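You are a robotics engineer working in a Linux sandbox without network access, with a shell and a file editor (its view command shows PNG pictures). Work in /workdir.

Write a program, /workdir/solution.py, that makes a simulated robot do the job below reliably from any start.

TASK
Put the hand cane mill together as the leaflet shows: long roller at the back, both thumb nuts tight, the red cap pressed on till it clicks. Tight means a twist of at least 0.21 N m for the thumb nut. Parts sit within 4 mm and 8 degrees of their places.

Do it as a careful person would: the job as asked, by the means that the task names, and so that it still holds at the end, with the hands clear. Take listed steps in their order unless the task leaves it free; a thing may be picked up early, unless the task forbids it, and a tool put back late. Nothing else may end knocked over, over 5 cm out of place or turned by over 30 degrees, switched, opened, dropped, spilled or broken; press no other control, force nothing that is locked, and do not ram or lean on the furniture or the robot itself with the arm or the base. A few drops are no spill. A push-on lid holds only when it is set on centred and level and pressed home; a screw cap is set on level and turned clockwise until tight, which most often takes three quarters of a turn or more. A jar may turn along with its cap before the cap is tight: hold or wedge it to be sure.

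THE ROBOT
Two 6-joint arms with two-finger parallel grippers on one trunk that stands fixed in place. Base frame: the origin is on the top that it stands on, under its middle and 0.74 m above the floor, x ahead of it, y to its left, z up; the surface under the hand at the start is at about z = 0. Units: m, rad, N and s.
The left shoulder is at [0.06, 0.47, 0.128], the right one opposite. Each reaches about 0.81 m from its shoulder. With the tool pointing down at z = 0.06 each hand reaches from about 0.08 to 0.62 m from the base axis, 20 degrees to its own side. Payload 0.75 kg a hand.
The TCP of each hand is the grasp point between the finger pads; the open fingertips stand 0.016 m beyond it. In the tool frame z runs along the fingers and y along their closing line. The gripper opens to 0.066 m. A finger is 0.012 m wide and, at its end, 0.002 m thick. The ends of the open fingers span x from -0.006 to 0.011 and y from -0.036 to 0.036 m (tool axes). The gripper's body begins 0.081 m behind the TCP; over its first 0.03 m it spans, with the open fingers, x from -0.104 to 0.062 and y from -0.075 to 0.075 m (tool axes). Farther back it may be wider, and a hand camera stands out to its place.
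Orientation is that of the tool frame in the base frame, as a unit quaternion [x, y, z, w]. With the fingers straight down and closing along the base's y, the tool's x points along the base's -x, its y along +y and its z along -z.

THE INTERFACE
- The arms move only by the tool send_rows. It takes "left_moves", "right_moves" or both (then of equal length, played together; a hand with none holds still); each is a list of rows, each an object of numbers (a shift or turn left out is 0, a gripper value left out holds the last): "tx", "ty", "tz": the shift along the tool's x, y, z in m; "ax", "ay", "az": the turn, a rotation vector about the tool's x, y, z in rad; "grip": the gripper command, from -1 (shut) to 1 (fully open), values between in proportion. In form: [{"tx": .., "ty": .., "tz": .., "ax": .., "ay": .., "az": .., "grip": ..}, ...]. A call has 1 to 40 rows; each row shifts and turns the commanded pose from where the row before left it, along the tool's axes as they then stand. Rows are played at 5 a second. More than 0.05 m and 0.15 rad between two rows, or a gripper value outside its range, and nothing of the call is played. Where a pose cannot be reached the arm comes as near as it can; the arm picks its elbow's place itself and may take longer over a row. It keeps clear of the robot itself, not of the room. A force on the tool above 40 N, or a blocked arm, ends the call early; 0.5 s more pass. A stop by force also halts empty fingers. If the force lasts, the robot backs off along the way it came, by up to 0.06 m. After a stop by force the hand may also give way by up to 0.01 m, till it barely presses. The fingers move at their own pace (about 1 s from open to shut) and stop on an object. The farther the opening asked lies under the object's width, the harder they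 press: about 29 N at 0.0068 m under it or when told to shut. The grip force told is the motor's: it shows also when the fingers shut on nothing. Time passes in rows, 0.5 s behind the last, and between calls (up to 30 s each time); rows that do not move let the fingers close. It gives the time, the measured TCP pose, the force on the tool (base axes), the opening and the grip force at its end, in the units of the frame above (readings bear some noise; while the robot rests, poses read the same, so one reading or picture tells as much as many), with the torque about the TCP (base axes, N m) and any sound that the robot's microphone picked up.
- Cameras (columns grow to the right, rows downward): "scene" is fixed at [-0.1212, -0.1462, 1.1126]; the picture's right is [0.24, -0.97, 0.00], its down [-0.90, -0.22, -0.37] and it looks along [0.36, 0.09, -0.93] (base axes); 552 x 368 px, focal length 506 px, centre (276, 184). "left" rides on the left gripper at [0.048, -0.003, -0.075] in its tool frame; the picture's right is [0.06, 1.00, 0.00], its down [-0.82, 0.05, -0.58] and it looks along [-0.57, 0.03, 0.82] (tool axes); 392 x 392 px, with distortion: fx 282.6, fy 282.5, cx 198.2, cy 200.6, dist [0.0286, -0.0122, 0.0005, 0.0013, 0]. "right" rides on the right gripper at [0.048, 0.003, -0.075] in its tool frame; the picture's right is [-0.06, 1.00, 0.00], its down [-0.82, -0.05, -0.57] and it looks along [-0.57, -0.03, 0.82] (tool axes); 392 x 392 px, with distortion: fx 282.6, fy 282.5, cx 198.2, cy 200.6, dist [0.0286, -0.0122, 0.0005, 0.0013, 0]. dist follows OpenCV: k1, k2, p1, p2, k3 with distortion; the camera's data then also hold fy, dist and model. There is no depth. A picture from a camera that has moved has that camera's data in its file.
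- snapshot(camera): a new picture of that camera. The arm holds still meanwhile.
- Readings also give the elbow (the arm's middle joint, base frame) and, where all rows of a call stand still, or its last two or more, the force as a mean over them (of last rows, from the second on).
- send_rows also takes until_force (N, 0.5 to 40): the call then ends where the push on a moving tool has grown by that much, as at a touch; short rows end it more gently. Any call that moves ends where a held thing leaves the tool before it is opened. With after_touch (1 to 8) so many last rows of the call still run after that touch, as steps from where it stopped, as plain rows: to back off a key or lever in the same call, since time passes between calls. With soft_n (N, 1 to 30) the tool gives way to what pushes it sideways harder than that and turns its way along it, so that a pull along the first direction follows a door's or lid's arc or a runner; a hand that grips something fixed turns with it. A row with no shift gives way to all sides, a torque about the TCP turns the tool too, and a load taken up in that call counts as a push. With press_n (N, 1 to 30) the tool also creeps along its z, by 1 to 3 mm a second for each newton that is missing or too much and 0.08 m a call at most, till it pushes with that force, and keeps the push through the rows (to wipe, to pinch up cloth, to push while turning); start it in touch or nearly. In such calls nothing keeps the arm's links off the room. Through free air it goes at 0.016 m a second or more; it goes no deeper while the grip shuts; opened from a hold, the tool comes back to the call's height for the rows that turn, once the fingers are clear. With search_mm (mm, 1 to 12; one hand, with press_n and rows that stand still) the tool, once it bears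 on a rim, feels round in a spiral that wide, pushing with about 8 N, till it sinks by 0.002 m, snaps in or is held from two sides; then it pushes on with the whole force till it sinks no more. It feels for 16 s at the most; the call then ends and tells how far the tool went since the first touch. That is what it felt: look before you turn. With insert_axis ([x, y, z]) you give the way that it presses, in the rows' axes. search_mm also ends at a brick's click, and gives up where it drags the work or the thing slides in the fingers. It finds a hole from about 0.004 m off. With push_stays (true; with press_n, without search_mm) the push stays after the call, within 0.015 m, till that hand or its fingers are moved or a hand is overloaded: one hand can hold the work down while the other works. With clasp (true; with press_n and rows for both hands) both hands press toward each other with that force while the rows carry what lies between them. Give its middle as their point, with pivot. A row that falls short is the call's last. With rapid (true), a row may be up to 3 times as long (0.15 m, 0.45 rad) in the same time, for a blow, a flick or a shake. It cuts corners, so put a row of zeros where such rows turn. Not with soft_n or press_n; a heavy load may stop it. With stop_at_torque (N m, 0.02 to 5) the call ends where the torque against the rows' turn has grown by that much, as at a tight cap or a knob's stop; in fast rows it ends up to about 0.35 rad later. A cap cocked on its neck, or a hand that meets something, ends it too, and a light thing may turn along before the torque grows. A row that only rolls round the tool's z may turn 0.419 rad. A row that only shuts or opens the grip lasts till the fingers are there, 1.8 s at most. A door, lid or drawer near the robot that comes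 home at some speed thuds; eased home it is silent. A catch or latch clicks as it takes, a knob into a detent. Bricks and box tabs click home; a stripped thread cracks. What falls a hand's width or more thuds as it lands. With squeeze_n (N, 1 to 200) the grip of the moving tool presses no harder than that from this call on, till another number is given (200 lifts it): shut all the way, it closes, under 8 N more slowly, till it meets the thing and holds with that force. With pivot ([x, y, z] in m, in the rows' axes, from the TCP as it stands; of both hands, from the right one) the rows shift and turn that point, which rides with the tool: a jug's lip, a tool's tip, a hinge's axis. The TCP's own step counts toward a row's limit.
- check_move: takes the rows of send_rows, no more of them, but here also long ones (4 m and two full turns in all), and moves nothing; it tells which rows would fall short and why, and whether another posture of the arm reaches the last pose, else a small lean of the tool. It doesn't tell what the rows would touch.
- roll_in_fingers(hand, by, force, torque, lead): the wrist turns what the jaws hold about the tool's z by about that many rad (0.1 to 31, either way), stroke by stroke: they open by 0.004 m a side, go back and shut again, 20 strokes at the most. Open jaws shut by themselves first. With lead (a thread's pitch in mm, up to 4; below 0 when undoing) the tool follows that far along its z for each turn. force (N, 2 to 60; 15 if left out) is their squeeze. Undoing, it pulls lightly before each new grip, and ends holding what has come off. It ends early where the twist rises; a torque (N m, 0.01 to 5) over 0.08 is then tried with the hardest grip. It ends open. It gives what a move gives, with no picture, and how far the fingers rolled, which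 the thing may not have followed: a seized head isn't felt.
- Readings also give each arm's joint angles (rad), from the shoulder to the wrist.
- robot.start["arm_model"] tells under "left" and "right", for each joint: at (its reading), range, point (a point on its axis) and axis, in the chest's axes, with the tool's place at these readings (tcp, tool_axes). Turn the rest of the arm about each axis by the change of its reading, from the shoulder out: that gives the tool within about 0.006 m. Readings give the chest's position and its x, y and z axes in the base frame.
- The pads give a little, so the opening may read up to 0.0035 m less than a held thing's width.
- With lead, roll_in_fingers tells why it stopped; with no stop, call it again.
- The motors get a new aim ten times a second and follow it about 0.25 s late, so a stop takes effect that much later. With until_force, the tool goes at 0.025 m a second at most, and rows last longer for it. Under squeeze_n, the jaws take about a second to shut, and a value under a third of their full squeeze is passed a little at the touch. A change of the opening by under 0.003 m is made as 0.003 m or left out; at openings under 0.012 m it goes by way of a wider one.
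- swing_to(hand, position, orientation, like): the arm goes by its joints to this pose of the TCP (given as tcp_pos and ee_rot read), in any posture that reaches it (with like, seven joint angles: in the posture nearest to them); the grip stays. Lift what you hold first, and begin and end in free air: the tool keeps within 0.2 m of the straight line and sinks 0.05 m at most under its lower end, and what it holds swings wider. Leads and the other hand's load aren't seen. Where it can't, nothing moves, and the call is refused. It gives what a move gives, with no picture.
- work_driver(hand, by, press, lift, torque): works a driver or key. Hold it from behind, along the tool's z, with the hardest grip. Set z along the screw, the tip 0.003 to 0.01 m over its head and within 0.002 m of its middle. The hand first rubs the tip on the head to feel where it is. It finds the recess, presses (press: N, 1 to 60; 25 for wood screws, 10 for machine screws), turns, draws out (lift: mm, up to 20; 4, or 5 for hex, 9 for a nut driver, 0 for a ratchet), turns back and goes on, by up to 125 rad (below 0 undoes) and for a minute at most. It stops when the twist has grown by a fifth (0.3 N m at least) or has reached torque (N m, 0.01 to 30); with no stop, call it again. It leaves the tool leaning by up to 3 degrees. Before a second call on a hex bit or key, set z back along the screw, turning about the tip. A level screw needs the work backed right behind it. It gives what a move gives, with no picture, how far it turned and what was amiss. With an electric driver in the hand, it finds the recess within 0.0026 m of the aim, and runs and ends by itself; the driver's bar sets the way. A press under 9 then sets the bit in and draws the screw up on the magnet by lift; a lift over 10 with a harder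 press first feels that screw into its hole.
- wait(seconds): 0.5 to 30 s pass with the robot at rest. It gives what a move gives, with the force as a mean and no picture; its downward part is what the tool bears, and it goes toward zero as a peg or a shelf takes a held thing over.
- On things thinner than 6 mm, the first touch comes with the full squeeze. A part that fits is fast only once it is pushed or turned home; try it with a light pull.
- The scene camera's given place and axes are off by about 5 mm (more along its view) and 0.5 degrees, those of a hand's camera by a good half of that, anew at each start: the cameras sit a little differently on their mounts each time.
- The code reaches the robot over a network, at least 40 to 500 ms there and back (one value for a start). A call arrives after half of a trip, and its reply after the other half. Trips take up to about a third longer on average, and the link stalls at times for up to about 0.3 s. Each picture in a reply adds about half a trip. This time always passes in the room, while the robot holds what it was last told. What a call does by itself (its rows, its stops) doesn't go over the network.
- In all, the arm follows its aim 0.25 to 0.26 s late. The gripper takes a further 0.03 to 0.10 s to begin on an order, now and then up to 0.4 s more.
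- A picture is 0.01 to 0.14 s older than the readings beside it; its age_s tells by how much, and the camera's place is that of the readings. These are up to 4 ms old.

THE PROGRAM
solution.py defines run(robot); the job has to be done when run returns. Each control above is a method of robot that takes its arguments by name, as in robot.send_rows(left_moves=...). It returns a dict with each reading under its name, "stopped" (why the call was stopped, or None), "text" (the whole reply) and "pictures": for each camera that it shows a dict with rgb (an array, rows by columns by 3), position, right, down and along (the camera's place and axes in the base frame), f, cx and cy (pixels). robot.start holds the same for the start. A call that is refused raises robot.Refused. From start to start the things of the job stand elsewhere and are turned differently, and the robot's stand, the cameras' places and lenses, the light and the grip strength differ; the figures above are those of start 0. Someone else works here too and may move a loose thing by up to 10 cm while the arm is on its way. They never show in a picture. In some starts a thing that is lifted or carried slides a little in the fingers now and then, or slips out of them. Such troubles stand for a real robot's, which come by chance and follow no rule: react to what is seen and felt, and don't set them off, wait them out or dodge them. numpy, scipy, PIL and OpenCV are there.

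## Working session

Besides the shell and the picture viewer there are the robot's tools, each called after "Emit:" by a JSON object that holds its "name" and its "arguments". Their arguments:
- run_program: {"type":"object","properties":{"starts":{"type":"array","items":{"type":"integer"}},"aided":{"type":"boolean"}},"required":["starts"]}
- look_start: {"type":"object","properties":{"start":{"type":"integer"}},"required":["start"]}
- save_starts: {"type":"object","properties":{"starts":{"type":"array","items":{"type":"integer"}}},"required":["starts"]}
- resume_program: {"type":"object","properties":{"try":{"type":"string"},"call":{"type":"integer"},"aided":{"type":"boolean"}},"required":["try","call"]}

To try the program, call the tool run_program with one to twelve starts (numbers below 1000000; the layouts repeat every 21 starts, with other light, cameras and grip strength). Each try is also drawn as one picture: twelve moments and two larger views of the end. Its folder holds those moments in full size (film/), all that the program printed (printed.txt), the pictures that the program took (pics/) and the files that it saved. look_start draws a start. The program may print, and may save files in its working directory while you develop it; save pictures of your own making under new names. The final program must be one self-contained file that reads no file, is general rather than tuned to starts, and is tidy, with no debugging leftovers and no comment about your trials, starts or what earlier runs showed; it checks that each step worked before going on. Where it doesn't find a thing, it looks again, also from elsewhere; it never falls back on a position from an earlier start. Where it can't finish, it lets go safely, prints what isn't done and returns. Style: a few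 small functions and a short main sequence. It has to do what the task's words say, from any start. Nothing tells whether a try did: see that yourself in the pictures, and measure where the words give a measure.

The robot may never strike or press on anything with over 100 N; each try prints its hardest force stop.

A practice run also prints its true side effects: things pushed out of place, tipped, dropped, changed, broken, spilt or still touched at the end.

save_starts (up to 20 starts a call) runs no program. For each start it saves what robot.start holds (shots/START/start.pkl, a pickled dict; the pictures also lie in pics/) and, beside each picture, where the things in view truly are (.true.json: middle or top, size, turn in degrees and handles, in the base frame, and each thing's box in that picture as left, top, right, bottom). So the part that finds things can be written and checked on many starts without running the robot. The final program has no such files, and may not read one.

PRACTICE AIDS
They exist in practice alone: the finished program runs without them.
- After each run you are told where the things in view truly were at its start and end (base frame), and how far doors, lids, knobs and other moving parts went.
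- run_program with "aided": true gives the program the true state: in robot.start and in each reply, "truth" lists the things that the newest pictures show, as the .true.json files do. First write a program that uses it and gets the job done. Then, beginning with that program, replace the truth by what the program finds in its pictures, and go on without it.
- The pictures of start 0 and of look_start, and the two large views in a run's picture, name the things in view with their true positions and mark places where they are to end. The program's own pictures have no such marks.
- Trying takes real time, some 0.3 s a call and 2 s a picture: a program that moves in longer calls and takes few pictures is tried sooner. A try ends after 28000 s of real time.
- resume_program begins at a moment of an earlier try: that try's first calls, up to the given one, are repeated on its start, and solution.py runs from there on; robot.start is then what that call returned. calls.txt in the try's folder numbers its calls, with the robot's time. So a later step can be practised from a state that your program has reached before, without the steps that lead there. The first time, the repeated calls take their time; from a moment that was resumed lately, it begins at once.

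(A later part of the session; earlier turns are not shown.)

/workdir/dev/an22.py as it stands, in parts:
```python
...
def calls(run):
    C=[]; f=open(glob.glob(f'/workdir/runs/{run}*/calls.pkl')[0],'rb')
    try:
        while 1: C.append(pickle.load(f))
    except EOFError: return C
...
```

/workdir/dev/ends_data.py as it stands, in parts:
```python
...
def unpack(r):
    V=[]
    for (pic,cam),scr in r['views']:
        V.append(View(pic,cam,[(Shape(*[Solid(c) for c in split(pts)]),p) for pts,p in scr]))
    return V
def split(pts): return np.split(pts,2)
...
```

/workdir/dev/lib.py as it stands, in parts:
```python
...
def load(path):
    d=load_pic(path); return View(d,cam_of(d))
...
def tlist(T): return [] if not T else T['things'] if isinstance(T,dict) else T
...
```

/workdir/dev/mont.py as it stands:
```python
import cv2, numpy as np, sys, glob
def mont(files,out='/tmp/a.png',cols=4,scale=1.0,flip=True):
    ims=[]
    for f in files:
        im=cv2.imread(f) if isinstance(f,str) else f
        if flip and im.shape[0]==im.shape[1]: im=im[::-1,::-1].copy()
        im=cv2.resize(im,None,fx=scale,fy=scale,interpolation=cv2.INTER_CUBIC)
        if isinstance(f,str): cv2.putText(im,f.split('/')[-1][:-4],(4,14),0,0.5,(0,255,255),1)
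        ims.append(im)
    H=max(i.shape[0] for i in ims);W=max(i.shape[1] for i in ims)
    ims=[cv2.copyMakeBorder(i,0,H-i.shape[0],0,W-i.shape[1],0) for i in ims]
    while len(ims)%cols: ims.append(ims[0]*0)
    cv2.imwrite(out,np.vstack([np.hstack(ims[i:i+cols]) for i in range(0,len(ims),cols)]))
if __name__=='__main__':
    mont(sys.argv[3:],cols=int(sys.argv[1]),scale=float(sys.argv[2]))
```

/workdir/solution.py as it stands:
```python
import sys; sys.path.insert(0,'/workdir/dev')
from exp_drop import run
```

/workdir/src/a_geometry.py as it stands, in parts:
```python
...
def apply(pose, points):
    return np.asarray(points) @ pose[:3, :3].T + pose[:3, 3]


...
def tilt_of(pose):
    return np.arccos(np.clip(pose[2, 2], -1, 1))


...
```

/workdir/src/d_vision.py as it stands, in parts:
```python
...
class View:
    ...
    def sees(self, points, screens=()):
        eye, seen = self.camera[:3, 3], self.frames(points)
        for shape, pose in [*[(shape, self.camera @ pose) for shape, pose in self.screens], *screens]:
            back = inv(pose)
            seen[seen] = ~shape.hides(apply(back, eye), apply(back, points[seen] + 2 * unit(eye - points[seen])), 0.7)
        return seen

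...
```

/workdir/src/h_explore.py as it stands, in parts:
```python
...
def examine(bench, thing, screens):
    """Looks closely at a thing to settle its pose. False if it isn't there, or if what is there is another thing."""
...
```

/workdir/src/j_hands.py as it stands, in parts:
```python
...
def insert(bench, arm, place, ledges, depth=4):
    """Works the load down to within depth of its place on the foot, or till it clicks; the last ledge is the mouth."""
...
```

Emit:
{"name": "run_program", "arguments": {"starts": [86,88,89,92], "aided": true}}

```text
start 86: the program ran to its end; ended at 3062 s after 1380 calls; force stops 0; side effects: none; picture: runs/052_start86/film.png
truly, at the start (base frame, m): mill foot middle [0.265, 0.056, 0.061], turned -94.0 degrees; bush middle [0.398, -0.049, 0.011], turned -22.0 degrees; long roller middle [0.47, 0.342, 0.07], turned 164.0 degrees; drive gear middle [0.277, -0.279, 0.012], turned 80.0 degrees; bush middle [0.287, 0.333, 0.011], turned -63.0 degrees; short roller middle [0.554, 0.37, 0.052], turned 95.0 degrees; gear middle [0.034, -0.114, 0.008], turned 13.0 degrees; bush middle [0.173, 0.396, 0.011], turned -124.0 degrees; short roller middle [0.219, 0.252, 0.052], turned -6.0 degrees; spacer middle [0.139, 0.164, 0.034], turned 12.0 degrees; spacer middle [0.236, 0.304, 0.034], turned 5.0 degrees; strainer cup middle [0.427, 0.075, 0.015], turned 86.0 degrees; bearing plate middle [0.391, -0.329, 0.018], turned -94.0 degrees; crank middle [0.249, -0.343, 0.032], turned 176.0 degrees; thumb nut middle [0.349, -0.157, 0.008], turned -8.0 degrees; thumb nut middle [0.105, -0.289, 0.008], turned -84.0 degrees
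truly, at the end (base frame, m): mill foot middle [0.266, 0.056, 0.061], turned -94.0 degrees; long roller middle [0.296, 0.053, 0.091], turned 177.0 degrees; drive gear middle [0.534, -0.107, 0.026], turned 160.0 degrees; short roller middle [0.275, 0.094, 0.073], turned 132.0 degrees; gear middle [0.034, -0.114, 0.008], turned 13.0 degrees; short roller middle [0.271, 0.015, 0.073], turned 12.0 degrees; gear middle [0.257, -0.467, 0.008], turned -113.0 degrees; strainer cup middle [0.24, 0.058, 0.031], turned 116.0 degrees; bearing plate middle [0.285, 0.054, 0.103], turned -94.0 degrees; crank middle [0.249, -0.343, 0.032], turned 176.0 degrees; thumb nut middle [0.278, -0.05, 0.115], turned 31.0 degrees; thumb nut middle [0.291, 0.16, 0.115], turned -114.0 degrees; crank cap middle [0.27, 0.5, 0.009], turned 142.0 degrees; plate rest middle [0.392, -0.329, 0.007], turned -94.0 degrees; roller block middle [0.4, 0.33, 0.013], turned -90.0 degrees
c116 DROP cup [325.  50. 163.] foot frame [  2.  55. 166.]
Trouble with the cup: the cup left the fingers.
c141   found cup [295.  55.  42.] tilt 104 true (104, [2.0, 0.0, 2.0]) calls 20
c179 done cup
c192 DROP bush [284. 335. 120.] foot frame [-278.   -0.  125.]
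Trouble with the bush: the bush left the fingers.
c282   found bush [266. 324.  14.] tilt 70 true (69, [10.0, 2.0, -0.0]) calls 84
Trouble with the bush: the bush is not where it should be.
c384   found bush [266. 323.  14.] tilt 70 true (69, [10.0, 3.0, 0.0]) calls 21
c477 done bush
c580 done short roller
c593 DROP long roller [359. 120.  84.] foot frame [-70.  85.  87.]
Trouble with the long roller: the long roller left the fingers.
c618   found long roller [359. 121.  44.] tilt 1 true (0, [4.0, -1.0, 26.0]) calls 20
c671 done long roller
c685 DROP spacer [135. 163.  82.] foot frame [-100. -141.   87.]
Trouble with the spacer: the spacer left the fingers.
c709   found spacer [198. 162.  28.] tilt 45 true (45, [3.0, 1.0, 4.0]) calls 19
c809 done spacer
c890 done plate
c903 DROP nut [260. -71. 137.] foot frame [124.  -5. 139.]
Trouble with the nut: the nut left the fingers.
c929   found nut [ 262. -124.    8.] tilt 3 true (0, [87.0, -33.0, 0.0]) calls 21
Trouble with the nut: the nut is not where it should be.
c1049   found nut [139.  16.   8.] tilt 1 true (0, [139.0, -66.0, 107.0]) calls 19
c1129 done nut
c1147 DROP drive gear [ 288. -155.  174.] foot frame [209.  29. 177.]
Trouble with the drive gear: the drive gear left the fingers.
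GAVE UP drive gear the drive gear does not show anywhere

start 88: the program ran to its end; ended at 3061 s after 1358 calls; force stops 0; side effects: none; picture: runs/052_start88/film.png
truly, at the start (base frame, m): mill foot middle [0.27, -0.034, 0.061], turned -96.0 degrees; bush middle [0.057, 0.221, 0.011], turned -6.0 degrees; long roller middle [0.529, 0.205, 0.07], turned 50.0 degrees; drive gear middle [0.48, -0.389, 0.012], turned -10.0 degrees; bush middle [0.395, 0.409, 0.011], turned -79.0 degrees; short roller middle [0.534, 0.288, 0.052], turned -133.0 degrees; gear middle [0.239, -0.231, 0.008], turned -106.0 degrees; bush middle [0.119, 0.348, 0.011], turned -15.0 degrees; short roller middle [0.451, 0.055, 0.052], turned -141.0 degrees; gear middle [0.233, -0.491, 0.008], turned 28.0 degrees; spacer middle [0.486, -0.004, 0.034], turned 99.0 degrees; spacer middle [0.439, -0.015, 0.034], turned 159.0 degrees; strainer cup middle [0.269, 0.402, 0.015], turned 18.0 degrees; bearing plate middle [0.398, -0.402, 0.018], turned -92.0 degrees; crank middle [0.413, -0.14, 0.032], turned 79.0 degrees; thumb nut middle [0.133, -0.254, 0.008], turned 13.0 degrees
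truly, at the end (base frame, m): mill foot middle [0.27, -0.034, 0.061], turned -96.0 degrees; long roller middle [0.301, -0.038, 0.091], turned -5.0 degrees; drive gear middle [0.42, -0.081, 0.012], turned -123.0 degrees; short roller middle [0.281, 0.004, 0.073], turned -140.0 degrees; gear middle [0.239, -0.231, 0.008], turned -106.0 degrees; short roller middle [0.274, -0.075, 0.073], turned -169.0 degrees; gear middle [0.233, -0.491, 0.008], turned 28.0 degrees; spacer middle [0.299, 0.068, 0.064], turned 83.0 degrees; spacer middle [0.278, -0.14, 0.064], turned 119.0 degrees; strainer cup middle [0.245, -0.031, 0.031], turned 13.0 degrees; bearing plate middle [0.289, -0.037, 0.103], turned -96.0 degrees; crank middle [0.438, -0.132, 0.032], turned 51.0 degrees; thumb nut middle [0.278, -0.14, 0.115], turned 20.0 degrees; thumb nut middle [0.299, 0.069, 0.115], turned 96.0 degrees; crank cap middle [0.267, 0.249, 0.009], turned 162.0 degrees; plate rest middle [0.398, -0.402, 0.007], turned -92.0 degrees
c226 done cup
Trouble with the bush: the bush has shifted too far in the fingers.
c400 done bush
c515 done short roller
c561 done long roller
c575 DROP spacer [ 311. -109.  134.] foot frame [ 71.  38. 137.]
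Trouble with the spacer: the spacer left the fingers.
c600   found spacer [ 311. -110.   62.] tilt 0 true (0, [-3.0, -2.0, 2.0]) calls 20
c689 done spacer
c772 done plate
c785 DROP nut [ 199. -325.  110.] foot frame [298. -54. 119.]
Trouble with the nut: the nut left the fingers.
c888   found nut [ 200. -324.    7.] tilt 2 true (0, [-67.0, 70.0, 1.0]) calls 98
c1082 done nut
c1099 DROP drive gear [ 386. -115.  167.] foot frame [ 73. 112. 173.]
Trouble with the drive gear: the drive gear left the fingers.
GAVE UP drive gear the drive gear does not show anywhere

start 89: the program ran to its end; ended at 5240 s after 1964 calls; force stops 0; side effects: none; picture: runs/052_start89/film.png
truly, at the start (base frame, m): mill foot middle [0.195, -0.002, 0.061], turned -109.0 degrees; bush middle [0.04, 0.172, 0.011], turned 49.0 degrees; long roller middle [0.566, 0.262, 0.07], turned 44.0 degrees; drive gear middle [0.369, -0.029, 0.012], turned 73.0 degrees; bush middle [0.435, 0.008, 0.011], turned -83.0 degrees; short roller middle [0.323, 0.493, 0.052], turned -22.0 degrees; gear middle [0.186, -0.405, 0.008], turned -179.0 degrees; bush middle [0.221, 0.336, 0.011], turned -63.0 degrees; short roller middle [0.366, 0.059, 0.022], turned -14.0 degrees; gear middle [0.294, -0.366, 0.008], turned 169.0 degrees; spacer middle [0.251, 0.259, 0.034], turned 50.0 degrees; spacer middle [0.459, 0.237, 0.034], turned 20.0 degrees; strainer cup middle [0.283, 0.355, 0.015], turned -106.0 degrees; bearing plate middle [0.436, -0.246, 0.018], turned -93.0 degrees; crank middle [0.226, -0.555, 0.032], turned 70.0 degrees; thumb nut middle [0.207, -0.216, 0.008], turned -77.0 degrees
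truly, at the end (base frame, m): mill foot middle [0.195, -0.002, 0.061], turned -109.0 degrees; long roller middle [0.223, -0.012, 0.091], turned -20.0 degrees; drive gear middle [0.223, -0.012, 0.122], turned 70.0 degrees; short roller middle [0.215, 0.032, 0.073], turned -64.0 degrees; gear middle [0.287, -0.031, 0.026], turned 120.0 degrees; short roller middle [0.19, -0.043, 0.073], turned 27.0 degrees; gear middle [0.19, -0.042, 0.117], turned -151.0 degrees; spacer middle [0.179, -0.108, 0.064], turned -11.0 degrees; strainer cup middle [0.172, 0.005, 0.031], turned -120.0 degrees; bearing plate middle [0.213, -0.009, 0.103], turned -109.0 degrees; crank middle [0.258, -0.026, 0.164], turned -20.0 degrees; thumb nut middle [0.255, -0.43, 0.008], turned 68.0 degrees; thumb nut middle [0.179, -0.108, 0.115], turned -5.0 degrees; crank cap middle [0.223, -0.012, 0.159], turned -54.0 degrees; roller block middle [0.372, 0.256, 0.013], turned -83.0 degrees
, 2.0, 5.0]) calls 127
Trouble with the nut: no way to take the nut to its place.
c819   found nut [ 256. -432.    3.] tilt 178 true (180, [-1.0, 2.0, 5.0]) calls 21
Trouble with the nut: no way to take the nut to its place.
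c838   found nut [ 256. -432.    4.] tilt 177 true (180, [-1.0, 2.0, 4.0]) calls 19
Trouble with the nut: no way to take the nut to its place.
c857   found nut [ 257. -432.    3.] tilt 178 true (180, [-2.0, 2.0, 5.0]) calls 19
Trouble with the nut: no way to take the nut to its place.
c876   found nut [ 257. -432.    3.] tilt 176 true (180, [-2.0, 2.0, 5.0]) calls 19
Trouble with the nut: no way to take the nut to its place.
c895   found nut [ 256. -432.    3.] tilt 177 true (180, [-1.0, 2.0, 5.0]) calls 19
Trouble with the nut: no way to take the nut to its place.
c914   found nut [ 256. -432.    3.] tilt 175 true (180, [-1.0, 2.0, 5.0]) calls 19
Trouble with the nut: no way to take the nut to its place.
c933   found nut [ 256. -432.    3.] tilt 178 true (180, [-1.0, 2.0, 5.0]) calls 19
Trouble with the nut: no way to take the nut to its place.
c952   found nut [ 257. -432.    3.] tilt 178 true (180, [-2.0, 2.0, 5.0]) calls 19
Trouble with the nut: no way to take the nut to its place.
c971   found nut [ 257. -432.    3.] tilt 179 true (180, [-2.0, 2.0, 5.0]) calls 19
Trouble with the nut: no way to take the nut to its place.
GAVE UP nut the nut is not in its place
Trouble with the drive gear: the right arm stopped short.
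c1009   found drive gear [369. -29.   5.] tilt 1 true (0, [-3.0, 1.0, 7.0]) calls 20
c1022 DROP drive gear [360. -42. 147.] foot frame [-16. 156. 153.]
Trouble with the drive gear: the drive gear left the fingers.
c1065   found drive gear [381.  31.  16.] tilt 179 true (141, [-13.0, -37.0, 31.0]) calls 38
c1161 done drive gear
c1178 DROP gear [ 308. -285.  125.] foot frame [230. 189. 129.]
Trouble with the gear: the gear left the fingers.
c1319   found gear [ 313. -320.    3.] tilt 1 true (0, [-3.0, 1.0, 5.0]) calls 136
Trouble with the gear: the right arm stopped short.
GAVE UP gear the gear does not show anywhere
c1692 DROP crank [ 336. -513.  151.] foot frame [437. 288. 161.]
Trouble with the crank: the crank left the fingers.
c1781   found crank [ 423. -544.   11.] tilt 89 true (90, [-19.0, -21.0, 2.0]) calls 83
c1828 done crank
c1842 DROP cap [337.  97. 167.] foot frame [-140.   91.  169.]
Trouble with the cap: the cap left the fingers.
c1887   found cap [347. 126.   9.] tilt 84 true None calls 40
c1963 done cap

start 92: the program ran to its end; ended at 6513 s after 2844 calls; force stops 0; side effects: none; picture: runs/052_start92/film.png
truly, at the start (base frame, m): mill foot middle [0.223, -0.118, 0.061], turned -83.0 degrees; bush middle [0.493, 0.149, 0.011], turned 32.0 degrees; long roller middle [0.387, 0.179, 0.077], turned -90.0 degrees; drive gear middle [0.209, -0.337, 0.012], turned 172.0 degrees; bush middle [0.424, -0.083, 0.011], turned 100.0 degrees; short roller middle [0.329, 0.356, 0.052], turned -88.0 degrees; gear middle [0.358, -0.265, 0.008], turned -177.0 degrees; bush middle [0.257, 0.176, 0.011], turned 35.0 degrees; short roller middle [0.277, 0.092, 0.022], turned 90.0 degrees; spacer middle [0.378, -0.027, 0.034], turned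 60.0 degrees; spacer middle [0.351, -0.1, 0.034], turned 105.0 degrees; strainer cup middle [0.262, 0.321, 0.015], turned -31.0 degrees; bearing plate middle [0.417, -0.441, 0.018], turned -92.0 degrees; crank middle [0.196, -0.495, 0.032], turned 79.0 degrees; thumb nut middle [0.28, -0.361, 0.008], turned 0.0 degrees; thumb nut middle [0.341, -0.328, 0.008], turned 180.0 degrees
truly, at the end (base frame, m): mill foot middle [0.223, -0.118, 0.061], turned -84.0 degrees; drive gear middle [0.254, -0.114, 0.122], turned 97.0 degrees; short roller middle [0.227, -0.078, 0.073], turned -158.0 degrees; gear middle [0.235, -0.156, 0.117], turned -158.0 degrees; bush middle [0.227, -0.078, 0.028], turned 20.0 degrees; short roller middle [0.235, -0.156, 0.073], turned 111.0 degrees; gear middle [0.227, -0.078, 0.117], turned 112.0 degrees; spacer middle [0.23, -0.01, 0.064], turned 60.0 degrees; strainer cup middle [0.196, -0.118, 0.037], turned -127.0 degrees; bearing plate middle [0.243, -0.116, 0.103], turned -83.0 degrees; crank middle [0.292, -0.11, 0.163], turned 8.0 degrees; thumb nut middle [0.23, -0.011, 0.115], turned -101.0 degrees; thumb nut middle [0.254, -0.22, 0.115], turned -175.0 degrees; plate rest middle [0.417, -0.441, 0.007], turned -92.0 degrees
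 31.] tilt 180 true (0, [2.0, 0.0, 3.0]) calls 20
c760 done spacer
c842 done plate
c855 DROP nut [ 253. -106.  176.] foot frame [ -8.  25. 180.]
Trouble with the nut: the nut left the fingers.
c880   found nut [256. -89. 110.] tilt 178 true (180, [2.0, -0.0, 5.0]) calls 20
Trouble with the nut: the nut is not where it should be.
c972   found nut [404. -19.   7.] tilt 2 true (0, [3.0, -0.0, 1.0]) calls 23
c1142 done nut
c1159 DROP drive gear [ 250. -203.  179.] foot frame [ 87.  10. 184.]
Trouble with the drive gear: the drive gear left the fingers.
c1183   found drive gear [ 245. -194.  121.] tilt 27 true (28, [1.0, 2.0, 8.0]) calls 19
c1230 done drive gear
c1242 DROP gear [ 335. -461.  117.] foot frame [354.  64. 122.]
Trouble with the gear: the gear left the fingers.
c1382   found gear [ 335. -461.    2.] tilt 0 true (0, [2.0, 0.0, 6.0]) calls 135
c1449 done gear
c1463 DROP crank [ 308. -213.  161.] foot frame [105.  66. 166.]
Trouble with the crank: the crank left the fingers.
c1502   found crank [ 266. -326.    9.] tilt 89 true (90, [-26.0, -7.0, 4.0]) calls 34
c1580 done crank
c1594 DROP cap [ 253. -116.  234.] foot frame [  2.  22. 238.]
Trouble with the cap: the cap left the fingers.
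c1727   found cap [ 277. -132.   38.] tilt 90 true None calls 128
Trouble with the cap: no way to take the cap to its place.
c1851   found cap [ 276. -132.   39.] tilt 71 true None calls 124
Trouble with the cap: no way to take the cap to its place.
c1975   found cap [ 276. -132.   38.] tilt 75 true None calls 124
Trouble with the cap: no way to take the cap to its place.
c2099   found cap [ 276. -132.   38.] tilt 73 true None calls 124
Trouble with the cap: no way to take the cap to its place.
c2223   found cap [ 276. -132.   38.] tilt 74 true None calls 124
Trouble with the cap: no way to take the cap to its place.
c2347   found cap [ 276. -132.   38.] tilt 82 true None calls 124
Trouble with the cap: no way to take the cap to its place.
c2471   found cap [ 276. -132.   39.] tilt 69 true None calls 124
Trouble with the cap: no way to take the cap to its place.
c2595   found cap [ 276. -132.   38.] tilt 76 true None calls 124
Trouble with the cap: no way to take the cap to its place.
c2719   found cap [ 276. -132.   39.] tilt 68 true None calls 124
Trouble with the cap: no way to take the cap to its place.
c2843   found cap [ 276. -132.   37.] tilt 57 true None calls 124
Trouble with the cap: no way to take the cap to its place.
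GAVE UP cap the cap is not in its place
```

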